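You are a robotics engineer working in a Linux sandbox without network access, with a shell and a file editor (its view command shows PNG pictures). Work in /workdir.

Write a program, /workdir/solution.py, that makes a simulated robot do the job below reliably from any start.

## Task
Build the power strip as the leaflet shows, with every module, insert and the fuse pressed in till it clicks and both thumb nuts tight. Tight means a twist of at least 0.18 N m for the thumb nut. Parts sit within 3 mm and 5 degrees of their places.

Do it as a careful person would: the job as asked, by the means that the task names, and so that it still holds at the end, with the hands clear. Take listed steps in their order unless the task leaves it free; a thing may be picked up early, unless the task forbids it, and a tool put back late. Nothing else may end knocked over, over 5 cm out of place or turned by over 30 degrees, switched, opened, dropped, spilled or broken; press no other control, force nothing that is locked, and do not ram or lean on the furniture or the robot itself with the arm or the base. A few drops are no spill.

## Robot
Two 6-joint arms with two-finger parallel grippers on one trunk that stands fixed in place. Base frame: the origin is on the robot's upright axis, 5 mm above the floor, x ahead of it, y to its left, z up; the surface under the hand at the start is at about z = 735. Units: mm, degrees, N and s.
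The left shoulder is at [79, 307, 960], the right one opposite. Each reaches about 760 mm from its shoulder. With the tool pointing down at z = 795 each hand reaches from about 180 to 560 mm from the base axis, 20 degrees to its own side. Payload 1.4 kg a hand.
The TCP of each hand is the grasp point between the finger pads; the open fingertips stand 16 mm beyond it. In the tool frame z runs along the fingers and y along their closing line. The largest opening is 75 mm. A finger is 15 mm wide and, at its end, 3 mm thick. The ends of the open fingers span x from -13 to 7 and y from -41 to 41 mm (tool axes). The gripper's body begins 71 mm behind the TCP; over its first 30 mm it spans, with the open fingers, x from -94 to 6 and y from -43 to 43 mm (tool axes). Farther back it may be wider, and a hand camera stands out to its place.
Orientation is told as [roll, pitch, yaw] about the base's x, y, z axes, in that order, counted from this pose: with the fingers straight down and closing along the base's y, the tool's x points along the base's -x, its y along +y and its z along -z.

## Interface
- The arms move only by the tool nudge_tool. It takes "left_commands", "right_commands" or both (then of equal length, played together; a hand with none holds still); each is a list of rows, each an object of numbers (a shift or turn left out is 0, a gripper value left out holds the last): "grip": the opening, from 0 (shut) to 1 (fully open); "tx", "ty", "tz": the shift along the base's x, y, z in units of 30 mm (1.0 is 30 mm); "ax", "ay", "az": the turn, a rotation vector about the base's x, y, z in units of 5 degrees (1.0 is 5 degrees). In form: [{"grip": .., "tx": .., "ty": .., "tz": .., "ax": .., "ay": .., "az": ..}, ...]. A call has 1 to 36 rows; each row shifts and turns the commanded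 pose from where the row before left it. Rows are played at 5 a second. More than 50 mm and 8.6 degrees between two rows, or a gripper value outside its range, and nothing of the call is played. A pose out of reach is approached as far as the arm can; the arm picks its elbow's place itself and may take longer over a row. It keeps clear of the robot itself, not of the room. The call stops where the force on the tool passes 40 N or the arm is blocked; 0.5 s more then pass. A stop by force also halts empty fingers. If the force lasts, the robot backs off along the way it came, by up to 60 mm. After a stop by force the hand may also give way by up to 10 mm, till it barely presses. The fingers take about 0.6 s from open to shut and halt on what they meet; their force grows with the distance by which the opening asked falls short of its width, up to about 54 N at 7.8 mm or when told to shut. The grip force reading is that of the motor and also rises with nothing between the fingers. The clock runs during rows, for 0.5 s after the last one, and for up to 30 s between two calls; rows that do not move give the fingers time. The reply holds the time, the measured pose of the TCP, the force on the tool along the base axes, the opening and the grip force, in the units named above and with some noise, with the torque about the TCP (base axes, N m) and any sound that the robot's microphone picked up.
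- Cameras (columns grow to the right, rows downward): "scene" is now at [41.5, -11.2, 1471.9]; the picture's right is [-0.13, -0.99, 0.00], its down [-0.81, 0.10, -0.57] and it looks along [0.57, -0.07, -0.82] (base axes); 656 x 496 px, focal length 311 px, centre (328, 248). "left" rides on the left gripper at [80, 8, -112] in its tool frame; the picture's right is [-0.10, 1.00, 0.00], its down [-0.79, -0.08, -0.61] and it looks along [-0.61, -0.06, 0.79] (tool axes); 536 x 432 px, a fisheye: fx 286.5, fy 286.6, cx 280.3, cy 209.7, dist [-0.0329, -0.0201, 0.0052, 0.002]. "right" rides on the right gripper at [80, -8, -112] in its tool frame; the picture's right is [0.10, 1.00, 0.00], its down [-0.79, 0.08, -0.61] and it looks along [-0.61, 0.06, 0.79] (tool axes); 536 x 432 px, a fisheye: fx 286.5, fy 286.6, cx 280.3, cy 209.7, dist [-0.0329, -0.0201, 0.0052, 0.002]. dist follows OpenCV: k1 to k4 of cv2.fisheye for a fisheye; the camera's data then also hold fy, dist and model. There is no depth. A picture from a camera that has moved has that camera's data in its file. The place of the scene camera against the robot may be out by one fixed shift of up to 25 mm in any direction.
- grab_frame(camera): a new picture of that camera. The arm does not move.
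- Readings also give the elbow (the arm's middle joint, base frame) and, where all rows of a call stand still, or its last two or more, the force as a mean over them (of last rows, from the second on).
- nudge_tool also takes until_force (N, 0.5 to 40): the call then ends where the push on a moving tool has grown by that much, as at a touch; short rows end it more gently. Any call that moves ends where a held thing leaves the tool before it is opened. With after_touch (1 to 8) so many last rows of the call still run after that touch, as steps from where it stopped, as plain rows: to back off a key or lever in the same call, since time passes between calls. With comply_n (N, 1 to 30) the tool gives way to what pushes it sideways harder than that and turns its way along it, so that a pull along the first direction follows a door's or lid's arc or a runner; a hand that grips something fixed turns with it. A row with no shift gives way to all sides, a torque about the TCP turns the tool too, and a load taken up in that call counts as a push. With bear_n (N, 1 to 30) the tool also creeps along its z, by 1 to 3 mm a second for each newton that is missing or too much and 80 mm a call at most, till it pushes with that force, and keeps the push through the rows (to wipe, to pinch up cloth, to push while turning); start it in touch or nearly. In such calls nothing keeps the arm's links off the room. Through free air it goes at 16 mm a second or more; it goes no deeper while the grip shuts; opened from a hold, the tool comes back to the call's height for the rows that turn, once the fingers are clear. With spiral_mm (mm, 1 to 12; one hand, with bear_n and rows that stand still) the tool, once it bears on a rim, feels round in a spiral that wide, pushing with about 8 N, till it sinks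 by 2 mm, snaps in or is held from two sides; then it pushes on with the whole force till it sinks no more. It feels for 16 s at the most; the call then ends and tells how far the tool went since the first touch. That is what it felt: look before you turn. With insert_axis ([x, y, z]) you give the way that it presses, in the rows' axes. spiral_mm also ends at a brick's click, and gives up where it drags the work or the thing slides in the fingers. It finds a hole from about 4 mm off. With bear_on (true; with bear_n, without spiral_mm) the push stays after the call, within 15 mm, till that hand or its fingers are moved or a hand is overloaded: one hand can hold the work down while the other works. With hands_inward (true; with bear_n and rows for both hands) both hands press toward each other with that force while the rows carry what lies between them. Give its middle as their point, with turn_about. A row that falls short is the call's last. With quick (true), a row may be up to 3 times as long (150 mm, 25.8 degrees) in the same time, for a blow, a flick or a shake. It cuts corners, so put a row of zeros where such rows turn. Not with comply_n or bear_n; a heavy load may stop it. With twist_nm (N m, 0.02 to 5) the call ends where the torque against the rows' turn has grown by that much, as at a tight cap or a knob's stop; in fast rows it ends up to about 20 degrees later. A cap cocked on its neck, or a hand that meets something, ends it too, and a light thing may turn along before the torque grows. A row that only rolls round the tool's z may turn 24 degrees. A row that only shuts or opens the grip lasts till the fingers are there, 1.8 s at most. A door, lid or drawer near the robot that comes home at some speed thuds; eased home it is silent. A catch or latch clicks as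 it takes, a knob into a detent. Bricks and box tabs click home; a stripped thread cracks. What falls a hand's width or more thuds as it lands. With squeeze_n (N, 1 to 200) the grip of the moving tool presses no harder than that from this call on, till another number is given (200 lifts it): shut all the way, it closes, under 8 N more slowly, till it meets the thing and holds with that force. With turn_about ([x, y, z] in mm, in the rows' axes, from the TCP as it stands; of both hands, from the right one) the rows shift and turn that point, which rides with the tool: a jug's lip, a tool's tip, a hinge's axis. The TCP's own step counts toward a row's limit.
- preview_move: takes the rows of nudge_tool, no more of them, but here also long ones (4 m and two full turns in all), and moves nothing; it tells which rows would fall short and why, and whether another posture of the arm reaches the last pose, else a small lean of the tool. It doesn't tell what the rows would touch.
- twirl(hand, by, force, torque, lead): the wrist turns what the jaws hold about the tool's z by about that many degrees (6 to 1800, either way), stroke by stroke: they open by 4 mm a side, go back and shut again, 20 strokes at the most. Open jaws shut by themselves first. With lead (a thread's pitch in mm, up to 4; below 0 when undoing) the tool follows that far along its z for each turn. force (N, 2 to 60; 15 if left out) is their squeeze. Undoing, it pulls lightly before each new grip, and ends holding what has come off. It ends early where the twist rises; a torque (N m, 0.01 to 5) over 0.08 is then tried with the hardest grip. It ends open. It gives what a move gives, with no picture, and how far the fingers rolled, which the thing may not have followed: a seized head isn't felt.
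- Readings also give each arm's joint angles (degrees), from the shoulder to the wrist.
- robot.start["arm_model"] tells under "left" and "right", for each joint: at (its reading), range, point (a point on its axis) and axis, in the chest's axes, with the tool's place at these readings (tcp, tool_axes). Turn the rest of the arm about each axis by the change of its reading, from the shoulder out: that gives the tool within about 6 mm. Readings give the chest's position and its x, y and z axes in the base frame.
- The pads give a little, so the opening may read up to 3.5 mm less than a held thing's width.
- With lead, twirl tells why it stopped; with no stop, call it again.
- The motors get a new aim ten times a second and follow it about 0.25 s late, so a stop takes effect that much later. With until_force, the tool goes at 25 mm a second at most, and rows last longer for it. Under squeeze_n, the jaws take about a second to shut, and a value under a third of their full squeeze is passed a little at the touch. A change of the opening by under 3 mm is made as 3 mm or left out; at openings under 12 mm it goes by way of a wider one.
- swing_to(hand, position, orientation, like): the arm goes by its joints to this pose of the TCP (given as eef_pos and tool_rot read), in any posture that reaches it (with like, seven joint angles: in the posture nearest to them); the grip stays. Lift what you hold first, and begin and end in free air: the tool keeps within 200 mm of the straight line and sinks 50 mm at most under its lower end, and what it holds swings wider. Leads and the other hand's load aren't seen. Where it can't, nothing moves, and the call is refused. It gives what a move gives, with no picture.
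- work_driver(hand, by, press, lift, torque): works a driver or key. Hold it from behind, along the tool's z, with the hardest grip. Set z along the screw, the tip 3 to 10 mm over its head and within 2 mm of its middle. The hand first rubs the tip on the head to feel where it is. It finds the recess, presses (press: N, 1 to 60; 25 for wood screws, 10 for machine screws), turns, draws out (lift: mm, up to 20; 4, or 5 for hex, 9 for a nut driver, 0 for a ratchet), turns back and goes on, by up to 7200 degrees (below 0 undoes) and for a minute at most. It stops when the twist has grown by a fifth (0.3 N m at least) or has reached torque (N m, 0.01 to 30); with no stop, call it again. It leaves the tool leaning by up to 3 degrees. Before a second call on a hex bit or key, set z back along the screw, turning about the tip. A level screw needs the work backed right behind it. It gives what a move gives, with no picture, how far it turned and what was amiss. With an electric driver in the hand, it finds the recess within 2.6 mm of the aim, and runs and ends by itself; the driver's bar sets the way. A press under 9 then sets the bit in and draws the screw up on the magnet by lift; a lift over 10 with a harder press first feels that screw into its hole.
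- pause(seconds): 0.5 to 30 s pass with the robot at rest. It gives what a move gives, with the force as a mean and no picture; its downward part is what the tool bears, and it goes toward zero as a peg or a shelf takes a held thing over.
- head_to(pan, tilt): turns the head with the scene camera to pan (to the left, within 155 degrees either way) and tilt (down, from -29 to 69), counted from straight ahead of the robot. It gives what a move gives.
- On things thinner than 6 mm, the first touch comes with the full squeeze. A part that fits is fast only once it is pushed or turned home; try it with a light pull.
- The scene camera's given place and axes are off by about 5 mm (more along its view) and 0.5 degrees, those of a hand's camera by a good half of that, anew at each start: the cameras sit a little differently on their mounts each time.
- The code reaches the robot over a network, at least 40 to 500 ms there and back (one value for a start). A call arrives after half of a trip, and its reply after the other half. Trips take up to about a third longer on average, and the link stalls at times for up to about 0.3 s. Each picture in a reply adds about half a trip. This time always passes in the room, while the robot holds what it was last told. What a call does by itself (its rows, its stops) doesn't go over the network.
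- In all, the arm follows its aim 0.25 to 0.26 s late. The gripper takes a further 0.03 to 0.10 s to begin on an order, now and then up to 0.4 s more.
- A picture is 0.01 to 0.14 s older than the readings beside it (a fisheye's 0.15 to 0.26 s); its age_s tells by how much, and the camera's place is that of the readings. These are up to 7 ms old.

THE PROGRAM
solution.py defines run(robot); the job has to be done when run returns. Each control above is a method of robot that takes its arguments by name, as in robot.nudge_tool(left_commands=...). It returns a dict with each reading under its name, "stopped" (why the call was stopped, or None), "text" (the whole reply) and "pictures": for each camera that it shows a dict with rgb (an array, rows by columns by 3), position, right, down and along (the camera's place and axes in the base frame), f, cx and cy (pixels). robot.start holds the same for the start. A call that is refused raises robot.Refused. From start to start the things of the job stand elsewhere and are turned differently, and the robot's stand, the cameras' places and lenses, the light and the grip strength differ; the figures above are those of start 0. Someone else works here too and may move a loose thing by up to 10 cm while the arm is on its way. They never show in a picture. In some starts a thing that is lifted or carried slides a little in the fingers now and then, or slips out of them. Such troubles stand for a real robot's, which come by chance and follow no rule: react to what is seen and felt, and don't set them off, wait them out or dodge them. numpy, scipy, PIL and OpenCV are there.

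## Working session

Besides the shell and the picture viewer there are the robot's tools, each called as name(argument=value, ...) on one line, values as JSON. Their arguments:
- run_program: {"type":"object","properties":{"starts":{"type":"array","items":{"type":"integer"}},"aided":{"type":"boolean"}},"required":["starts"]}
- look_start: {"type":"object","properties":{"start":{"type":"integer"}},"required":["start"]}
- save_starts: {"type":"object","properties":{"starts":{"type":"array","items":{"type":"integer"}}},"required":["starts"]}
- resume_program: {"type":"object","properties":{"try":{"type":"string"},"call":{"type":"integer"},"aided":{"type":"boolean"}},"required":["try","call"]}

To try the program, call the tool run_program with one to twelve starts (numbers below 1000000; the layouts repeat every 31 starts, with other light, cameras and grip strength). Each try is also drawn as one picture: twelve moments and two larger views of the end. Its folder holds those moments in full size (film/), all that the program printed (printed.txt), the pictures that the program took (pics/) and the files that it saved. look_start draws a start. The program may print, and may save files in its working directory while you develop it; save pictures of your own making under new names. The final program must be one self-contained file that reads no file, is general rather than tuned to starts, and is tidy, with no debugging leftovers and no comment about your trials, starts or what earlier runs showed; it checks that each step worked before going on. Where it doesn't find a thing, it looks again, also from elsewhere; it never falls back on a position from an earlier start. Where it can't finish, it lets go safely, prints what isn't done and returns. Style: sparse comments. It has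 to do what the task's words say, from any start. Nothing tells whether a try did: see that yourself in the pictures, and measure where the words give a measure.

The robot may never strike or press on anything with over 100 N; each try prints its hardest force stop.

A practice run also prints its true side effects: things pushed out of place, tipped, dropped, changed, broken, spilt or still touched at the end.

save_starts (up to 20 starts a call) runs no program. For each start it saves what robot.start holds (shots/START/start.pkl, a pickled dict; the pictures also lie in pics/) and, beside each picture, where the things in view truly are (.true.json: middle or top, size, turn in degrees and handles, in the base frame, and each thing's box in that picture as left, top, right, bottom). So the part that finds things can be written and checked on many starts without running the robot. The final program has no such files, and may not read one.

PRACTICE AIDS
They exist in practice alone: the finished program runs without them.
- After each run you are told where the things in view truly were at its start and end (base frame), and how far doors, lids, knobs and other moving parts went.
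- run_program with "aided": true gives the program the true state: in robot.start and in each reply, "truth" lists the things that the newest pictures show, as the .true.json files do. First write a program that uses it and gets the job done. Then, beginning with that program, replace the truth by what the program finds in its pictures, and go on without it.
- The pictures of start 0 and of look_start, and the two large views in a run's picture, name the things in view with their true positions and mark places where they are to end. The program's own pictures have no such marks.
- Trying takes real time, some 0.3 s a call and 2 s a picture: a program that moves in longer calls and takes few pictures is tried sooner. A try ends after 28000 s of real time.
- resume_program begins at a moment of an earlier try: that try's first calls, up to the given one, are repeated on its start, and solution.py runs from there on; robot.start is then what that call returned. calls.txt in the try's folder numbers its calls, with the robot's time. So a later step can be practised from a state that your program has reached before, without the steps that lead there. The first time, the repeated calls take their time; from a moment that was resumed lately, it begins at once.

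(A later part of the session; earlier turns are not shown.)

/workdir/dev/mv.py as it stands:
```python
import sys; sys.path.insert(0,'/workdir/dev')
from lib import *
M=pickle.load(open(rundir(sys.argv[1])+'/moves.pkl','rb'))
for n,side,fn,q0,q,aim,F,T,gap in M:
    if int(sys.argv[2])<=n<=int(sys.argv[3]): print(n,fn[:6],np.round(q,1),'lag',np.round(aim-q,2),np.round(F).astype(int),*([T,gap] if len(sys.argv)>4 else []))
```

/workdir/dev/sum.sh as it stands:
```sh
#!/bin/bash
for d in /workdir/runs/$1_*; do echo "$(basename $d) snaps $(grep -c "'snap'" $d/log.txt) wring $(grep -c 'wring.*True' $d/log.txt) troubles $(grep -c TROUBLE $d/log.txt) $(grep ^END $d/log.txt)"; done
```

run_program(starts=[21,22,23,24,25,26,27,28,29,30,65,69])

```text
start 21: the program ran to its end; ended at 1714 s after 688 calls; force stops 0; side effects: none; picture: runs/053_start21/film.png
truly, at the start (base frame, mm): module channel middle [489.0, 98.0, 762.0], turned 95.0 degrees; end block middle [291.0, 515.0, 750.0], turned 69.0 degrees; end block middle [320.0, -188.0, 750.0], turned -139.0 degrees; strip cover middle [367.0, 61.0, 746.0], turned -82.0 degrees; fuse module middle [504.0, -184.0, 753.0], turned -2.0 degrees; mains module middle [265.0, 355.0, 753.0], turned -78.0 degrees; mains module middle [315.0, -54.0, 753.0], turned 115.0 degrees; mains module middle [441.0, -322.0, 753.0], turned 176.0 degrees; charger module middle [301.0, 286.0, 753.0], turned 175.0 degrees; data module middle [412.0, 339.0, 753.0], turned 144.0 degrees; data insert middle [357.0, 415.0, 743.0], turned -99.0 degrees; data insert middle [519.0, 526.0, 743.0], turned 164.0 degrees; fuse carrier middle [520.0, -267.0, 744.0], turned 23.0 degrees; thumb nut middle [480.0, 342.0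, 743.0], turned 11.0 degrees; thumb nut middle [387.0, -178.0, 743.0], turned 179.0 degrees; fuse block middle [356.0, -262.0, 745.0], turned -81.0 degrees
truly, at the end (base frame, mm): module channel middle [486.0, 99.0, 762.0], turned 94.0 degrees; end block middle [497.0, -57.0, 756.0], turned 94.0 degrees; strip cover middle [486.0, 99.0, 765.0], turned -86.0 degrees; fuse module middle [495.0, -17.0, 759.0], turned 94.0 degrees; mains module middle [491.0, 29.0, 759.0], turned 94.0 degrees; mains module middle [488.0, 75.0, 759.0], turned 94.0 degrees; mains module middle [485.0, 122.0, 759.0], turned -86.0 degrees; charger module middle [481.0, 168.0, 759.0], turned -86.0 degrees; data module middle [478.0, 214.0, 759.0], turned 94.0 degrees; data insert middle [479.0, 203.0, 775.0], turned 94.0 degrees; data insert middle [477.0, 225.0, 775.0], turned 95.0 degrees; fuse carrier middle [495.0, -17.0, 773.0], turned -97.0 degrees; thumb nut middle [475.0, 254.0, 783.0], turned 156.0 degrees; thumb nut middle [497.0, -57.0, 783.0], turned 135.0 degrees; visiting cards middle [391.0, -459.0, 746.0], turned -165.0 degrees; fuse block middle [356.0, -262.0, 745.0], turned -81.0 degrees

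start 22: the program ran to its end; ended at 1963 s after 741 calls; force stops 1, the hardest at 42 N; side effects: none; picture: runs/053_start22/film.png
truly, at the start (base frame, mm): module channel middle [482.0, 122.0, 777.0], turned -92.0 degrees; end block middle [272.0, 253.0, 763.0], turned -129.0 degrees; end block middle [320.0, -156.0, 763.0], turned 38.0 degrees; strip cover middle [352.0, 116.0, 758.0], turned -94.0 degrees; fuse module middle [580.0, -142.0, 766.0], turned -176.0 degrees; mains module middle [337.0, 555.0, 766.0], turned 97.0 degrees; mains module middle [446.0, -196.0, 766.0], turned 157.0 degrees; mains module middle [617.0, -262.0, 766.0], turned -145.0 degrees; charger module middle [570.0, 494.0, 766.0], turned -131.0 degrees; data module middle [413.0, 399.0, 766.0], turned 77.0 degrees; data insert middle [287.0, 394.0, 755.0], turned -75.0 degrees; data insert middle [414.0, 265.0, 755.0], turned 89.0 degrees; fuse carrier middle [563.0, -67.0, 756.0], turned -39.0 degrees; thumb nut middle [347.0, 373.0, 755.0], turned 119.0 degrees; thumb nut middle [454.0, -116.0, 755.0], turned 52.0 degrees; visiting cards middle [332.0, -434.0, 757.0], turned 4.0 degrees
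truly, at the end (base frame, mm): module channel middle [482.0, 122.0, 777.0], turned -92.0 degrees; end block middle [477.0, -51.0, 770.0], turned 88.0 degrees; strip cover middle [481.0, 123.0, 780.0], turned -92.0 degrees; fuse module middle [485.0, 250.0, 773.0], turned 88.0 degrees; mains module middle [484.0, 199.0, 773.0], turned -92.0 degrees; mains module middle [482.0, 148.0, 773.0], turned -91.0 degrees; mains module middle [481.0, 97.0, 773.0], turned -92.0 degrees; charger module middle [480.0, 46.0, 774.0], turned 89.0 degrees; data module middle [478.0, -5.0, 773.0], turned -92.0 degrees; data insert middle [479.0, 6.0, 791.0], turned -92.0 degrees; data insert middle [478.0, -17.0, 791.0], turned -92.0 degrees; fuse carrier middle [485.0, 250.0, 788.0], turned -103.0 degrees; thumb nut middle [486.0, 295.0, 799.0], turned 2.0 degrees; thumb nut middle [477.0, -50.0, 799.0], turned -62.0 degrees; visiting cards middle [332.0, -434.0, 757.0], turned 4.0 degrees; welcome box lid flap middle [414.0, -559.0, 749.0], turned to 0.0 degrees (shut 90.0, open 0.0)
truly, parts that move: welcome box left back ear turns from 90 (shut) to 0 (open) degrees: 0 at the start, 0 to 0 on the way, 0 at the end; welcome box left lid wing turns from 90 (shut) to 0 (open) degrees: 0 at the start, 0 to 0 on the way, 0 at the end; welcome box right lid wing turns from 90 (shut) to 0 (open) degrees: 0 at the start, 0 to 0 on the way, 0 at the end; welcome box lid flap turns from 90 (shut) to 0 (open) degrees: 0 at the start, 0 to 0 on the way, 0 at the end

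start 23: the program ran to its end; ended at 2354 s after 883 calls; force stops 0; side effects: none; picture: runs/053_start23/film.png
truly, at the start (base frame, mm): module channel middle [542.0, -154.0, 768.0], turned -101.0 degrees; end block middle [704.0, 269.0, 756.0], turned 62.0 degrees; end block middle [411.0, -563.0, 756.0], turned 157.0 degrees; strip cover middle [437.0, -13.0, 751.0], turned 73.0 degrees; fuse module middle [609.0, -328.0, 759.0], turned 56.0 degrees; mains module middle [588.0, 176.0, 759.0], turned -171.0 degrees; mains module middle [478.0, -459.0, 759.0], turned 35.0 degrees; mains module middle [680.0, -420.0, 759.0], turned 86.0 degrees; charger module middle [408.0, 225.0, 759.0], turned -137.0 degrees; data module middle [479.0, 341.0, 759.0], turned -15.0 degrees; data insert middle [366.0, 94.0, 748.0], turned 77.0 degrees; data insert middle [582.0, 71.0, 748.0], turned -177.0 degrees; fuse carrier middle [339.0, -279.0, 749.0], turned -78.0 degrees; thumb nut middle [509.0, 255.0, 748.0], turned -137.0 degrees; thumb nut middle [346.0, 9.0, 748.0], turned -75.0 degrees; fuse block middle [352.0, -454.0, 751.0], turned -100.0 degrees
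truly, at the end (base frame, mm): module channel middle [531.0, -151.0, 768.0], turned -98.0 degrees; end block middle [508.0, -311.0, 762.0], turned -98.0 degrees; strip cover middle [530.0, -152.0, 771.0], turned 82.0 degrees; fuse module middle [547.0, -33.0, 765.0], turned 82.0 degrees; mains module middle [541.0, -80.0, 765.0], turned -98.0 degrees; mains module middle [534.0, -127.0, 765.0], turned 82.0 degrees; mains module middle [527.0, -175.0, 765.0], turned -98.0 degrees; charger module middle [520.0, -222.0, 765.0], turned -98.0 degrees; data module middle [514.0, -269.0, 765.0], turned -99.0 degrees; data insert middle [515.0, -258.0, 781.0], turned -98.0 degrees; data insert middle [512.0, -280.0, 781.0], turned -99.0 degrees; fuse carrier middle [547.0, -33.0, 779.0], turned 131.0 degrees; thumb nut middle [508.0, -311.0, 789.0], turned 132.0 degrees; thumb nut middle [553.0, 8.0, 789.0], turned 154.0 degrees; fuse block middle [352.0, -454.0, 751.0], turned -100.0 degrees; visiting cards middle [323.0, -652.0, 752.0], turned -4.0 degrees

start 24: the program ran to its end; ended at 2822 s after 1085 calls; force stops 0; side effects: none; picture: runs/053_start24/film.png
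truly, at the start (base frame, mm): module channel middle [575.0, -37.0, 767.0], turned -96.0 degrees; end block middle [624.0, 311.0, 754.0], turned 79.0 degrees; end block middle [780.0, -224.0, 754.0], turned -73.0 degrees; strip cover middle [458.0, -43.0, 750.0], turned -94.0 degrees; fuse module middle [579.0, -313.0, 757.0], turned 51.0 degrees; mains module middle [445.0, 406.0, 757.0], turned -41.0 degrees; mains module middle [497.0, -426.0, 757.0], turned 37.0 degrees; mains module middle [392.0, -459.0, 757.0], turned -35.0 degrees; charger module middle [393.0, 201.0, 757.0], turned 51.0 degrees; data module middle [585.0, 225.0, 757.0], turned -163.0 degrees; data insert middle [661.0, 413.0, 747.0], turned 37.0 degrees; data insert middle [515.0, 197.0, 747.0], turned -125.0 degrees; fuse carrier middle [364.0, -94.0, 747.0], turned 120.0 degrees; thumb nut middle [362.0, 123.0, 747.0], turned -68.0 degrees; thumb nut middle [403.0, -290.0, 747.0], turned 106.0 degrees; fuse block middle [408.0, -359.0, 749.0], turned -93.0 degrees
truly, at the end (base frame, mm): module channel middle [559.0, -36.0, 767.0], turned -91.0 degrees; end block middle [555.0, -201.0, 760.0], turned -91.0 degrees; strip cover middle [559.0, -36.0, 770.0], turned -91.0 degrees; fuse module middle [561.0, 87.0, 764.0], turned -91.0 degrees; mains module middle [560.0, 38.0, 764.0], turned -91.0 degrees; mains module middle [559.0, -11.0, 764.0], turned 89.0 degrees; mains module middle [558.0, -60.0, 764.0], turned -91.0 degrees; charger module middle [557.0, -109.0, 764.0], turned 89.0 degrees; data module middle [556.0, -158.0, 764.0], turned -91.0 degrees; data insert middle [557.0, -146.0, 781.0], turned 89.0 degrees; data insert middle [556.0, -169.0, 781.0], turned -91.0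 degrees; fuse carrier middle [561.0, 87.0, 778.0], turned -124.0 degrees; thumb nut middle [562.0, 129.0, 788.0], turned -55.0 degrees; thumb nut middle [556.0, -200.0, 788.0], turned 169.0 degrees; visiting cards middle [402.0, -559.0, 749.0], turned 3.0 degrees; fuse block middle [408.0, -359.0, 749.0], turned -93.0 degrees
truly, parts that move: welcome box lid turns from 90 (shut) to 0 (open) degrees: 0 at the start, 0 to 0 on the way, 0 at the end
red module: the right arm stopped short: stopped in row 7 (right hand): the held thing left the tool; the commanded pose is now the measured one

start 25: the program ran to its end; ended at 1906 s after 747 calls; force stops 0; side effects: none; picture: runs/053_start25/film.png
truly, at the start (base frame, mm): module channel middle [425.0, -28.0, 759.0], turned -90.0 degrees; end block middle [519.0, 354.0, 747.0], turned -167.0 degrees; end block middle [360.0, -440.0, 747.0], turned -178.0 degrees; strip cover middle [321.0, -117.0, 742.0], turned -87.0 degrees; fuse module middle [509.0, -350.0, 750.0], turned 14.0 degrees; mains module middle [208.0, 291.0, 750.0], turned -103.0 degrees; mains module middle [697.0, -295.0, 750.0], turned 158.0 degrees; mains module middle [427.0, -369.0, 750.0], turned -31.0 degrees; charger module middle [430.0, 409.0, 750.0], turned -4.0 degrees; data module middle [287.0, 397.0, 750.0], turned 68.0 degrees; data insert middle [386.0, 254.0, 740.0], turned 93.0 degrees; data insert middle [353.0, 186.0, 740.0], turned 18.0 degrees; fuse carrier middle [260.0, -328.0, 740.0], turned 37.0 degrees; thumb nut middle [202.0, 46.0, 740.0], turned -34.0 degrees; thumb nut middle [248.0, -113.0, 740.0], turned 20.0 degrees; fuse block middle [337.0, -357.0, 742.0], turned -84.0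 degrees
truly, at the end (base frame, mm): module channel middle [427.0, -29.0, 759.0], turned -90.0 degrees; end block middle [426.0, -189.0, 753.0], turned 90.0 degrees; strip cover middle [427.0, -29.0, 763.0], turned -90.0 degrees; fuse module middle [428.0, 90.0, 756.0], turned 90.0 degrees; mains module middle [427.0, -52.0, 756.0], turned -90.0 degrees; mains module middle [427.0, -5.0, 756.0], turned -90.0 degrees; mains module middle [427.0, 42.0, 756.0], turned 89.0 degrees; charger module middle [427.0, -100.0, 756.0], turned -90.0 degrees; data module middle [426.0, -147.0, 756.0], turned -91.0 degrees; data insert middle [427.0, -137.0, 773.0], turned -91.0 degrees; data insert middle [426.0, -158.0, 773.0], turned -90.0 degrees; fuse carrier middle [428.0, 90.0, 770.0], turned 86.0 degrees; thumb nut middle [426.0, -189.0, 780.0], turned 89.0 degrees; thumb nut middle [428.0, 131.0, 780.0], turned -157.0 degrees; visiting cards middle [363.0, -555.0, 742.0], turned 12.0 degrees; fuse block middle [337.0, -357.0, 742.0], turned -84.0 degrees
fuse: the fuse isn't where it should be

start 26: the program ran to its end; ended at 1109 s after 458 calls; force stops 0; side effects: none; picture: runs/053_start26/film.png
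truly, at the start (base frame, mm): module channel middle [383.0, 286.0, 763.0], turned -75.0 degrees; end block middle [216.0, 578.0, 750.0], turned 37.0 degrees; end block middle [272.0, -33.0, 750.0], turned -99.0 degrees; strip cover middle [282.0, 248.0, 746.0], turned -70.0 degrees; fuse module middle [219.0, 125.0, 754.0], turned 119.0 degrees; mains module middle [412.0, 514.0, 754.0], turned -79.0 degrees; mains module middle [389.0, 1.0, 754.0], turned -19.0 degrees; mains module middle [509.0, 183.0, 754.0], turned 112.0 degrees; charger module middle [578.0, 621.0, 754.0], turned 124.0 degrees; data module middle [310.0, 570.0, 754.0], turned -68.0 degrees; data insert middle [186.0, 257.0, 743.0], turned 50.0 degrees; data insert middle [198.0, 656.0, 743.0], turned -166.0 degrees; fuse carrier middle [479.0, -84.0, 743.0], turned 4.0 degrees; thumb nut middle [253.0, 57.0, 743.0], turned -62.0 degrees; thumb nut middle [457.0, 327.0, 743.0], turned 163.0 degrees; fuse block middle [362.0, -123.0, 745.0], turned -75.0 degrees
truly, at the end (base frame, mm): module channel middle [383.0, 286.0, 763.0], turned -75.0 degrees; end block middle [339.0, 444.0, 757.0], turned 105.0 degrees; end block middle [426.0, 128.0, 757.0], turned -75.0 degrees; strip cover middle [282.0, 248.0, 746.0], turned -70.0 degrees; fuse module middle [350.0, 403.0, 760.0], turned -74.0 degrees; mains module middle [363.0, 356.0, 760.0], turned 106.0 degrees; mains module middle [376.0, 309.0, 760.0], turned -75.0 degrees; mains module middle [389.0, 262.0, 760.0], turned 105.0 degrees; charger module middle [402.0, 215.0, 760.0], turned -75.0 degrees; data module middle [415.0, 169.0, 760.0], turned -75.0 degrees; data insert middle [186.0, 257.0, 743.0], turned 50.0 degrees;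 data insert middle [198.0, 656.0, 743.0], turned -166.0 degrees; fuse carrier middle [350.0, 403.0, 775.0], turned -41.0 degrees; thumb nut middle [253.0, 57.0, 743.0], turned -62.0 degrees; thumb nut middle [457.0, 327.0, 743.0], turned 163.0 degrees; welcome box left lid wing middle [458.0, -529.0, 737.0], turned to 0.0 degrees (shut 90.0, open 0.0)
truly, parts that move: welcome box left lid wing turns from 90 (shut) to 0 (open) degrees: 0 at the start, 0 to 0 on the way, 0 at the end; welcome box lid flap turns from 90 (shut) to 0 (open) degrees: 0 at the start, 0 to 0 on the way, 0 at the end
red module: the red module lies otherwise than planned
blue insert: the blue insert isn't where it should be
blue insert: the left arm stopped short: ["row 8 (row 8: the arm would meet the robot's body; short by 8.0 mm and 2.0 degrees)"]
blue insert: the left arm stopped short: ["row 26 (row 26: the arm would meet the robot's body; short by 14.0 mm and 4.0 degrees)"]
blue insert: the left arm stopped short: ["row 24 (row 24: the arm would meet the robot's body; short by 11.0 mm and 3.0 degrees)"]
blue insert: the left arm stopped short: ["row 32 (row 32: the arm would meet the robot's body; short by 4.0 mm and 1.0 degrees)"]
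blue insert: the left arm stopped short: ["row 28 (row 28: the arm would meet the robot's body; short by 6.0 mm and 2.0 degrees)"]
blue insert: the left arm stopped short: ["row 28 (row 28: the arm would meet the robot's body; short by 11.0 mm and 4.0 degrees)"]

start 27: the program ran to its end; ended at 1623 s after 664 calls; force stops 0; side effects: none; picture: runs/053_start27/film.png
truly, at the start (base frame, mm): module channel middle [445.0, 143.0, 768.0], turned 82.0 degrees; end block middle [285.0, 434.0, 754.0], turned -106.0 degrees; end block middle [214.0, 27.0, 754.0], turned 29.0 degrees; strip cover middle [294.0, 193.0, 750.0], turned -92.0 degrees; fuse module middle [260.0, -56.0, 758.0], turned 132.0 degrees; mains module middle [674.0, 325.0, 758.0], turned -86.0 degrees; mains module middle [265.0, -275.0, 758.0], turned 98.0 degrees; mains module middle [433.0, -111.0, 758.0], turned 149.0 degrees; charger module middle [513.0, 564.0, 758.0], turned -128.0 degrees; data module middle [484.0, 420.0, 758.0], turned 3.0 degrees; data insert middle [288.0, 513.0, 746.0], turned -52.0 degrees; data insert middle [412.0, 452.0, 746.0], turned 118.0 degrees; fuse carrier middle [541.0, -106.0, 747.0], turned -11.0 degrees; thumb nut middle [256.0, -142.0, 747.0], turned 100.0 degrees; thumb nut middle [545.0, 132.0, 747.0], turned -46.0 degrees; fuse block middle [299.0, -204.0, 762.0], turned -92.0 degrees
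truly, at the end (base frame, mm): module channel middle [444.0, 142.0, 768.0], turned 82.0 degrees; end block middle [420.0, -26.0, 761.0], turned 82.0 degrees; strip cover middle [444.0, 143.0, 771.0], turned -98.0 degrees; fuse module middle [427.0, 17.0, 764.0], turned 82.0 degrees; mains module middle [447.0, 167.0, 764.0], turned -98.0 degrees; mains module middle [440.0, 117.0, 764.0], turned -98.0 degrees; mains module middle [434.0, 67.0, 764.0], turned -98.0 degrees; charger module middle [454.0, 218.0, 764.0], turned -97.0 degrees; data module middle [461.0, 268.0, 764.0], turned 82.0 degrees; data insert middle [460.0, 256.0, 782.0], turned 83.0 degrees; data insert middle [463.0, 279.0, 782.0], turned 82.0 degrees; fuse carrier middle [427.0, 17.0, 779.0], turned -56.0 degrees; thumb nut middle [421.0, -27.0, 790.0], turned -91.0 degrees; thumb nut middle [467.0, 311.0, 790.0], turned 76.0 degrees; visiting cards middle [295.0, -404.0, 749.0], turned 4.0 degrees; welcome box lid flap middle [375.0, -531.0, 740.0], turned to 0.0 degrees (shut 90.0, open 0.0)
truly, parts that move: welcome box lid flap turns from 90 (shut) to 0 (open) degrees: 0 at the start, 0 to 0 on the way, 0 at the end

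start 28: the program ran to its end; ended at 1972 s after 801 calls; force stops 0; side effects: none; picture: runs/053_start28/film.png
truly, at the start (base frame, mm): module channel middle [482.0, -48.0, 768.0], turned -96.0 degrees; end block middle [509.0, 220.0, 756.0], turned 97.0 degrees; end block middle [589.0, -407.0, 756.0], turned 41.0 degrees; strip cover middle [372.0, -90.0, 751.0], turned -97.0 degrees; fuse module middle [510.0, -573.0, 759.0], turned -119.0 degrees; mains module middle [334.0, 213.0, 759.0], turned -19.0 degrees; mains module middle [465.0, -355.0, 759.0], turned 34.0 degrees; mains module middle [325.0, -320.0, 759.0], turned 147.0 degrees; charger module middle [669.0, 216.0, 759.0], turned 46.0 degrees; data module middle [398.0, 276.0, 759.0], turned 66.0 degrees; data insert middle [582.0, 243.0, 749.0], turned -69.0 degrees; data insert middle [421.0, 172.0, 749.0], turned -179.0 degrees; fuse carrier middle [417.0, -274.0, 749.0], turned -97.0 degrees; thumb nut middle [603.0, 37.0, 749.0], turned -153.0 degrees; thumb nut middle [394.0, -332.0, 749.0], turned 176.0 degrees; fuse block middle [318.0, -411.0, 751.0], turned -99.0 degrees
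truly, at the end (base frame, mm): module channel middle [480.0, -48.0, 768.0], turned -97.0 degrees; end block middle [462.0, -204.0, 762.0], turned 84.0 degrees; strip cover middle [480.0, -48.0, 771.0], turned -97.0 degrees; fuse module middle [493.0, 67.0, 765.0], turned -97.0 degrees; mains module middle [488.0, 21.0, 765.0], turned -97.0 degrees; mains module middle [482.0, -25.0, 765.0], turned 83.0 degrees; mains module middle [477.0, -71.0, 765.0], turned -97.0 degrees; charger module middle [472.0, -117.0, 765.0], turned 83.0 degrees; data module middle [466.0, -163.0, 765.0], turned -97.0 degrees; data insert middle [467.0, -153.0, 781.0], turned -98.0 degrees; data insert middle [465.0, -174.0, 781.0], turned -97.0 degrees; fuse carrier middle [493.0, 67.0, 778.0], turned -138.0 degrees; thumb nut middle [498.0, 108.0, 788.0], turned -167.0 degrees; thumb nut middle [461.0, -204.0, 788.0], turned -101.0 degrees; fuse block middle [318.0, -411.0, 751.0], turned -99.0 degrees; visiting cards middle [293.0, -609.0, 751.0], turned -3.0 degrees

start 29: the program ran to its end; ended at 2132 s after 753 calls; force stops 0; side effects: none; picture: runs/053_start29/film.png
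truly, at the start (base frame, mm): module channel middle [522.0, 61.0, 764.0], turned -94.0 degrees; end block middle [431.0, 299.0, 750.0], turned 155.0 degrees; end block middle [601.0, -180.0, 750.0], turned 156.0 degrees; strip cover middle [392.0, 53.0, 746.0], turned -84.0 degrees; fuse module middle [340.0, -363.0, 754.0], turned 178.0 degrees; mains module middle [620.0, 408.0, 754.0], turned -81.0 degrees; mains module middle [332.0, -231.0, 754.0], turned 88.0 degrees; mains module middle [566.0, -335.0, 754.0], turned 107.0 degrees; charger module middle [403.0, 428.0, 754.0], turned 67.0 degrees; data module middle [279.0, 119.0, 754.0], turned 87.0 degrees; data insert middle [305.0, 277.0, 742.0], turned -39.0 degrees; data insert middle [301.0, 339.0, 742.0], turned 175.0 degrees; fuse carrier middle [473.0, -199.0, 743.0], turned -131.0 degrees; thumb nut middle [598.0, 319.0, 743.0], turned 29.0 degrees; thumb nut middle [318.0, -78.0, 743.0], turned -75.0 degrees; fuse block middle [406.0, -301.0, 745.0], turned -83.0 degrees
truly, at the end (base frame, mm): module channel middle [521.0, 61.0, 764.0], turned -93.0 degrees; end block middle [512.0, -109.0, 757.0], turned -93.0 degrees; strip cover middle [521.0, 61.0, 767.0], turned -93.0 degrees; fuse module middle [528.0, 187.0, 760.0], turned 86.0 degrees; mains module middle [525.0, 137.0, 760.0], turned -93.0 degrees; mains module middle [523.0, 87.0, 760.0], turned 86.0 degrees; mains module middle [520.0, 36.0, 761.0], turned -94.0 degrees; charger module middle [517.0, -14.0, 760.0], turned -93.0 degrees; data module middle [514.0, -65.0, 760.0], turned -93.0 degrees; data insert middle [515.0, -53.0, 777.0], turned -94.0 degrees; data insert middle [513.0, -76.0, 777.0], turned -93.0 degrees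; fuse carrier middle [528.0, 187.0, 775.0], turned -96.0 degrees; thumb nut middle [511.0, -109.0, 786.0], turned 3.0 degrees; thumb nut middle [531.0, 231.0, 786.0], turned 41.0 degrees; visiting cards middle [436.0, -499.0, 745.0], turned 13.0 degrees; fuse block middle [406.0, -301.0, 745.0], turned -83.0 degrees
truly, parts that move: welcome box left lid wing turns from 90 (shut) to 0 (open) degrees: 0 at the start, 0 to 0 on the way, 0 at the end; welcome box right lid wing turns from 90 (shut) to 0 (open) degrees: 0 at the start, 0 to 0 on the way, 0 at the end

start 30: the program ran to its end; ended at 1911 s after 812 calls; force stops 0; side effects: none; picture: runs/053_start30/film.png
truly, at the start (base frame, mm): module channel middle [505.0, -8.0, 765.0], turned -123.0 degrees; end block middle [510.0, 361.0, 754.0], turned -94.0 degrees; end block middle [387.0, -308.0, 754.0], turned -152.0 degrees; strip cover middle [360.0, 33.0, 749.0], turned -100.0 degrees; fuse module middle [264.0, -188.0, 757.0], turned -94.0 degrees; mains module middle [363.0, 416.0, 757.0], turned 25.0 degrees; mains module middle [486.0, -292.0, 757.0], turned -100.0 degrees; mains module middle [299.0, -430.0, 757.0], turned 28.0 degrees; charger module middle [659.0, 307.0, 757.0], turned -121.0 degrees; data module middle [493.0, 296.0, 757.0], turned -15.0 degrees; data insert middle [432.0, 328.0, 747.0], turned 36.0 degrees; data insert middle [297.0, 93.0, 747.0], turned 112.0 degrees; fuse carrier middle [372.0, -375.0, 747.0], turned -112.0 degrees; thumb nut middle [614.0, 184.0, 747.0], turned -54.0 degrees; thumb nut middle [487.0, -232.0, 747.0], turned -99.0 degrees; fuse block middle [288.0, -314.0, 749.0], turned -101.0 degrees
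truly, at the end (base frame, mm): module channel middle [479.0, 7.0, 765.0], turned -116.0 degrees; end block middle [412.0, -128.0, 759.0], turned -116.0 degrees; strip cover middle [479.0, 8.0, 768.0], turned -116.0 degrees; fuse module middle [528.0, 107.0, 762.0], turned 64.0 degrees; mains module middle [508.0, 67.0, 762.0], turned 64.0 degrees; mains module middle [488.0, 27.0, 762.0], turned -116.0 degrees; mains module middle [469.0, -13.0, 762.0], turned 64.0 degrees; charger module middle [449.0, -53.0, 762.0], turned -116.0 degrees; data module middle [430.0, -93.0, 762.0], turned -116.0 degrees; data insert middle [434.0, -84.0, 778.0], turned 64.0 degrees; data insert middle [425.0, -103.0, 778.0], turned 64.0 degrees; fuse carrier middle [528.0, 107.0, 775.0], turned -143.0 degrees; thumb nut middle [545.0, 143.0, 785.0], turned -8.0 degrees; thumb nut middle [412.0, -129.0, 785.0], turned -13.0 degrees; visiting cards middle [254.0, -512.0, 749.0], turned -5.0 degrees; paper clips middle [386.0, -542.0, 750.0], turned -21.0 degrees
fuse module: the fuse module isn't where it should be

start 65: the program ran to its end; ended at 2264 s after 873 calls; force stops 0; side effects: none; picture: runs/053_start65/film.png
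truly, at the start (base frame, mm): module channel middle [587.0, 96.0, 774.0], turned -82.0 degrees; end block middle [355.0, 232.0, 761.0], turned -126.0 degrees; end block middle [734.0, -293.0, 761.0], turned 31.0 degrees; strip cover middle [445.0, 84.0, 756.0], turned -92.0 degrees; fuse module middle [610.0, -164.0, 764.0], turned -98.0 degrees; mains module middle [756.0, 466.0, 764.0], turned -101.0 degrees; mains module middle [404.0, -317.0, 764.0], turned 160.0 degrees; mains module middle [781.0, -187.0, 764.0], turned 80.0 degrees; charger module middle [441.0, 465.0, 764.0], turned 59.0 degrees; data module middle [509.0, 345.0, 764.0], turned 12.0 degrees; data insert middle [602.0, 517.0, 753.0], turned 9.0 degrees; data insert middle [354.0, 492.0, 753.0], turned -175.0 degrees; fuse carrier middle [378.0, -77.0, 754.0], turned 80.0 degrees; thumb nut middle [362.0, 74.0, 753.0], turned 147.0 degrees; thumb nut middle [567.0, -230.0, 753.0], turned -25.0 degrees; fuse block middle [445.0, -224.0, 756.0], turned 92.0 degrees
truly, at the end (base frame, mm): 
truly, parts that move: welcome box left lid wing turns from 90 (shut) to 0 (open) degrees: 0 at the start, 0 to 0 on the way, 0 at the end; welcome box lid flap turns from 90 (shut) to 0 (open) degrees: 0 at the start, 0 to 0 on the way, 0 at the end
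fuse module: the fuse module lies otherwise than planned

start 69: the program ran to its end; ended at 2479 s after 1021 calls; force stops 0; side effects: none; picture: runs/053_start69/film.png
truly, at the start (base frame, mm): module channel middle [489.0, -141.0, 770.0], turned -108.0 degrees; end block middle [590.0, 136.0, 758.0], turned -40.0 degrees; end block middle [174.0, -465.0, 758.0], turned 168.0 degrees; strip cover middle [328.0, -194.0, 754.0], turned 77.0 degrees; fuse module middle [332.0, -550.0, 761.0], turned -30.0 degrees; mains module middle [406.0, 295.0, 761.0], turned -98.0 degrees; mains module middle [389.0, -467.0, 761.0], turned -88.0 degrees; mains module middle [208.0, -358.0, 761.0], turned -82.0 degrees; charger module middle [508.0, 138.0, 761.0], turned 11.0 degrees; data module middle [550.0, 294.0, 761.0], turned -92.0 degrees; data insert middle [654.0, 218.0, 751.0], turned -96.0 degrees; data insert middle [697.0, 120.0, 751.0], turned 99.0 degrees; fuse carrier middle [366.0, -396.0, 752.0], turned -85.0 degrees; thumb nut middle [213.0, -275.0, 751.0], turned 104.0 degrees; thumb nut middle [466.0, -360.0, 751.0], turned 3.0 degrees; fuse block middle [250.0, -442.0, 753.0], turned -101.0 degrees
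truly, at the end (base frame, mm): module channel middle [485.0, -141.0, 770.0], turned -110.0 degrees; end block middle [433.0, -281.0, 764.0], turned 70.0 degrees; strip cover middle [485.0, -141.0, 773.0], turned 70.0 degrees; fuse module middle [524.0, -37.0, 766.0], turned 69.0 degrees; mains module middle [509.0, -79.0, 766.0], turned -111.0 degrees; mains module middle [493.0, -120.0, 766.0], turned 69.0 degrees; mains module middle [478.0, -162.0, 766.0], turned 69.0 degrees; charger module middle [462.0, -204.0, 766.0], turned 70.0 degrees; data module middle [447.0, -245.0, 766.0], turned -111.0 degrees; data insert middle [450.0, -236.0, 782.0], turned -111.0 degrees; data insert middle [443.0, -255.0, 782.0], turned -111.0 degrees; fuse carrier middle [524.0, -37.0, 779.0], turned 155.0 degrees; thumb nut middle [433.0, -282.0, 789.0], turned 38.0 degrees; thumb nut middle [538.0, -1.0, 789.0], turned -79.0 degrees; fuse block middle [250.0, -442.0, 753.0], turned -101.0 degrees; visiting cards middle [216.0, -639.0, 754.0], turned -5.0 degrees
data module: the data module isn't where it should be
```

```bash
cd /workdir; dev/sum.sh 053
```

```text
053_start21 snaps 9 wring 3 troubles 0 END 688 2667s undone []
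053_start22 snaps 9 wring 3 troubles 1 END 741 2781s undone []
053_start23 snaps 9 wring 3 troubles 0 END 883 3986s undone []
053_start24 snaps 9 wring 3 troubles 2 END 1085 4414s undone []
053_start25 snaps 9 wring 3 troubles 2 END 747 2735s undone []
053_start26 snaps 7 wring 0 troubles 9 END 458 1293s undone [blue insert yellow insert cover nut nut]
053_start27 snaps 9 wring 3 troubles 1 END 664 2361s undone []
053_start28 snaps 9 wring 3 troubles 0 END 801 2967s undone []
053_start29 snaps 9 wring 3 troubles 0 END 753 2901s undone []
053_start30 snaps 9 wring 3 troubles 1 END 812 3119s undone []
053_start65 snaps 9 wring 3 troubles 1 END 873 3265s undone []
053_start69 snaps 9 wring 3 troubles 7 END 1021 4340s undone []
```

```bash
cd /workdir; python3 dev/lg.py 053_26 360 460 | cut -c1-420; for s in 22 69 24 25 27; do echo "--- $s"; grep -B3 TROUBLE runs/053_start$s/log.txt | grep -v "see " | cut -c1-200; done
```

```text
 s2[.3 -.9 -1.1] gap 16.7 [-.2 -1.4 .4] s2[.9 1.3 -.4] @373 fus .65 17 374L[.8 -.3 21.2] F5[2.1 -.9 16] F5[1.1 .3 11.9] 380 gauge (0) 5.3 380 admit (1) 5.3 380 fingertips (0) .1 left 0 @382 fus .69 56 385L[-.4 -.8 11.9] F7[.1 -.9 10.4] F10[-1.3 -.8 9.2] F13[-.1 -1 7.8] *snap* F16[-.5 -1 3.9] 390 admit (0) 0
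== 391 fuse 1090s @393 blu .25 13 BAD @393 blu .25 13 BAD
TROUBLE 393 the blue insert isn't where it should be 393 recover 400 seek blue insert 404 fingertips (0) 2.4 left -32 404 fingertips (0) .7 left -24 !call 405 nudge_tool {'left hand out of reach, approached as far as the arm can': "row 8 (row 8: the arm would meet the robot's body; short by 8 mm and 2 degrees)"}
TROUBLE 406 the left arm stopped short: ["row 8 (row 8: the arm would meet the robot's body; short by 8 mm and 2 degrees)"] 406 recover 413 fingertips (0) 2.9 left -24 413 fingertips (0) .7 left -24 !call 414 nudge_tool {'left hand out of reach, approached as far as the arm can': "row 26 (row 26: the arm would meet the robot's body; short by 14 mm and 4 degrees)"}
TROUBLE 415 the left arm stopped short: ["row 26 (row 26: the arm would meet the robot's body; short by 14 mm and 4 degrees)"] 415 recover 422 fingertips (0) 3.6 left -40 422 fingertips (0) .7 left -24 !call 423 nudge_tool {'left hand out of reach, approached as far as the arm can': "row 24 (row 24: the arm would meet the robot's body; short by 11 mm and 3 degrees)"}
TROUBLE 424 the left arm stopped short: ["row 24 (row 24: the arm would meet the robot's body; short by 11 mm and 3 degrees)"] 424 recover 431 fingertips (0) 3.7 left -48 431 fingertips (0) .7 left -24 !call 432 nudge_tool {'left hand out of reach, approached as far as the arm can': "row 32 (row 32: the arm would meet the robot's body; short by 4 mm and 1 degrees)"}
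TROUBLE 433 the left arm stopped short: ["row 32 (row 32: the arm would meet the robot's body; short by 4 mm and 1 degrees)"] 433 recover 440 fingertips (0) 3.9 left -48 440 fingertips (0) .7 left -24 !call 441 nudge_tool {'left hand out of reach, approached as far as the arm can': "row 28 (row 28: the arm would meet the robot's body; short by 6 mm and 2 degrees)"}
TROUBLE 442 the left arm stopped short: ["row 28 (row 28: the arm would meet the robot's body; short by 6 mm and 2 degrees)"] 442 recover 449 fingertips (0) 4.4 left -32 449 fingertips (0) .7 left -24 !call 450 nudge_tool {'left hand out of reach, approached as far as the arm can': "row 28 (row 28: the arm would meet the robot's body; short by 11 mm and 4 degrees)"}
TROUBLE 451 the left arm stopped short: ["row 28 (row 28: the arm would meet the robot's body; short by 11 mm and 4 degrees)"]
Traceback (most recent call last):
File "/workdir/dev/built.py", line 2330, in whole if not seat.done: job.persist(job.install,seat,ATTEMPTS); checkpoint(job,seat.kind)
File "/workdir/dev/built.py", line 1977, in persist step(seat)
File "/workdir/dev/built.py", line 1989, in install self.insert(seat)
File "/workdir/dev/built.py", line 2056, in insert part, target = self.fetch(seat.kind, goals, MOST_FORCE if else seat.push)
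File "/workdir/dev/built.py", line 1812, in fetch self.draw_near(part)
File "/workdir/dev/built.py", line 1880, in draw_near tool = self.approach(part, arm, inv(belief.pose(part)) @ tool, 30)
File "/workdir/dev/built.py", line 1733, in approach self.travel(arm, raised(planned, HOVER), gap=gap, rest=4)
File "/workdir/dev/built.py", line 1440, in travel self.cross(arm, self.belief.joints(arm, tool), **options)
File "/workdir/dev/built.py", line 1467, in cross arm.follow(np.concatenate([[start], np.concatenate(legs)[1:], [goal]]), **options)
File "/workdir/dev/built.py", line 724, in follow self.play(path[1:] + drag(self.side, path[1:]) * np.tanh(25 * len(path) * np.diff(path, axis=0)), **options)
File "/workdir/dev/built.py", line 2273, in play q0=self.q; _play(self,*a,**k); MOVES.append((ROBOT.n,self.side,sys._getframe(2).f_code.co_name if sys._getframe(1).f_code.co_name=='follow' else sys._getframe(1).f_code.co_name,q0,self.q,self.aim,self.reply[self.name+'_force'],self.reply[self.name+'_ft_torque'
File "/workdir/dev/built.py", line 713, in play raise Trouble(f"the {self.name} arm stopped short: {complaint}") built.Trouble: the left arm stopped short: ["row 28 (row 28: the arm would meet the robot's body; short by 11 mm and 4 degrees)"] 
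== 451 end 1286s 451 recover END 458 1293s undone [blue insert yellow insert cover nut nut]
--- 22
   !call 77 nudge_tool {'stopped': 'stopped in row 19 (right hand): the force on the tool passed its limit at 42 N (the readings are from after the stop); the commanded pose is now the measured one'}
TROUBLE 78 the right arm stopped short: stopped in row 19 (right hand): the force on the tool passed its limit at 42 N (the readings are from after the stop); the commanded pose is now the measured on
--- 69
59 seek data module
TROUBLE 65 no hand can look at [815.  68. 756.]
TROUBLE 73 no hand can look at [812.  65. 756.]
TROUBLE 79 no hand can look at [818.  80. 756.]
TROUBLE 91 no hand can look at [ 660. -330.  756.]
--
TROUBLE 119 the data module isn't to be found
--
TROUBLE 298 the data module isn't where it should be
--
   790 settle (0) [0.8 -0.8 0.4 -0.1 -0.0 -0.0]
   !call 792 nudge_tool {'stopped': 'stopped in row 17 (left hand): the held thing left the tool; the commanded pose is now the measured one'}
TROUBLE 793 the left arm stopped short: stopped in row 17 (left hand): the held thing left the tool; the commanded pose is now the measured one
--- 24
TROUBLE 135 the data module isn't to be found
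--
   218 settle (2) [1.0 -0.6 0.3 0.1 -0.2 -0.1]
   !call 220 nudge_tool {'stopped': 'stopped in row 7 (right hand): the held thing left the tool; the commanded pose is now the measured one'}
TROUBLE 221 the right arm stopped short: stopped in row 7 (right hand): the held thing left the tool; the commanded pose is now the measured one
--- 25
TROUBLE 305 the fuse isn't where it should be
--
   578 settle (0) [-0.6 0.1 -0.6 -0.2 0.2 0.1]
   !call 580 nudge_tool {'stopped': 'stopped in row 15 (left hand): the held thing left the tool; the commanded pose is now the measured one'}
TROUBLE 581 the left arm stopped short: stopped in row 15 (left hand): the held thing left the tool; the commanded pose is now the measured one
--- 27
   509 settle (1) [0.9 -0.8 0.3 0.2 0.0 -0.1]
   !call 511 nudge_tool {'stopped': 'stopped in row 17 (right hand): the held thing left the tool; the commanded pose is now the measured one'}
TROUBLE 512 the right arm stopped short: stopped in row 17 (right hand): the held thing left the tool; the commanded pose is now the measured one
```

```bash
cd /workdir && export OMP_NUM_THREADS=1; V=1 python3 dev/lg.py 053_22 0 90 | cut -c1-2500; python3 dev/mv.py 53_22 72 80;  sed -n '/def viewpoint/,$p' src/i_rig.py; ls runs/053_start22/v | sort -n | head -40 | tr '\n' ' '
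```

```text
 @6 cha .90 154 [-12.9 1.1 -11.4] @6 lea .93 189 [5.8 3 -12.3] @9 cha .95 735 [-24.6 8.4 2.4] @11 cha .93 1232 [1.4 -3.7 1.2] @13 cha .94 1382 [.4 -.1 0] @15 cha .98 605 [-.7 .8 .2] @17 cha .97 888 @20 cha .96 756 @22 cha .97 865 [-.4 -.1 -.1] @27 cha .96 991 [-10.2 9.8 -.1] @29 cha .87 1190 [-.1 -3.1 .1] @31 cha .95 974 [0 -.1 -.4] @33 cha .95 538 [-1.4 .2 .2] @35 cha .88 1025 @37 cha .96 1558 @39 cha .94 914 @43 cha .90 155 43 seek cover @45 cha .86 912 @45 cov .79 199 @45 yel .99 39 45 seek fuse @49 cha .83 217 [-.1 -.5 .4] @49 red .95 169 @49 fus .87 34 @49 nut .87 27 @53 cha .86 74 [-.4 -.2 .1] @53 whi .96 82 @53 cha .99 54 @53 blu 1.00 29 @58 cha .94 718 @58 end 1.00 77 @62 cha .91 647 [-.1 -1 .3] @62 dat .91 112 @62 nut 1.00 35
TROUBLE 78 the right arm stopped short: stopped in row 19 (right hand): the force on the tool passed its limit at 42 N @86 cha .90 159 [-.2 -2.1 1.6] @88 whi .93 71 @90 fus 1.00 36 90 seek end block
75 cross [-54.   34.   89.6  51.9  20.2 -99.9] lag [-0.43  0.8  -0.85 -0.43  0.43 -0.46] [-1  3  0]
79 cross [-55.1  35.6  82.1  71.1  -0.2   5. ] lag [-0.17  0.72  0.14 -0.17 -0.38 -0.37] [0 0 0]
    def viewpoint(self, arm, points, distance, tried=(), directions=(-UP,)):
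        """A tool pose that views some points along one of these directions, unlike those already tried; and its cost."""
        tools = np.array([turn(2, yaw) @ turn(1, tilt) @ turn(0, roll) @ DOWN for yaw in range(-180, 180, 15)
                          for tilt in range(-60, 41, 10) for roll in (-20, 0, 20)])
        middle = np.mean(points, axis=0)
        tools = shift(middle) @ tools @ shift(-self.belief.mounts[arm][:3, 3] - distance * SIGHT)
        q, rays = inverse(arm.side, tools), (points - middle) @ tools[:, :3, :3] + distance * SIGHT
        hidden = (np.abs(rays[..., :2] / rays[..., 2:] + [0.28, 0]) > [0.3, 0.75]).any(-1).mean(1)
        cost = 8 * (1 - (tools[:, :3, :3] @ SIGHT @ np.transpose(directions)).max(1)) + 3 * hidden
        cost += (np.abs(q - arm.q).max(1) + np.abs(q[:, 4:]).sum(1)) / 300
        cost += pinch(np.minimum(room_of(q), room_of(self.belief.readings(arm, q))), 1, 6)
        cost += pinch(q[:, 2], 0, 90) + pinch(self.relief().clearance(tools, self.bulk(arm)), 5, 30)
        for other in tried:
            cost += 2 * np.exp(np.einsum("iab,ab->i", tools[:, :3, :3], other[:3, :3]) - 3) ** 3
        return tools[cost.argmin()], cost.min()


6.pkl 9.pkl 11.pkl 13.pkl 15.pkl 17.pkl 20.pkl 22.pkl 27.pkl 29.pkl 31.pkl 33.pkl 35.pkl 37.pkl 39.pkl 43.pkl 45.pkl 49.pkl 53.pkl 58.pkl 62.pkl 66.pkl 68.pkl 70.pkl 74.pkl 76.pkl 80.pkl 82.pkl 84.pkl 86.pkl 88.pkl 90.pkl 94.pkl 98.pkl 100.pkl 106.pkl 113.pkl 117.pkl 124.pkl 128.pkl 
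```

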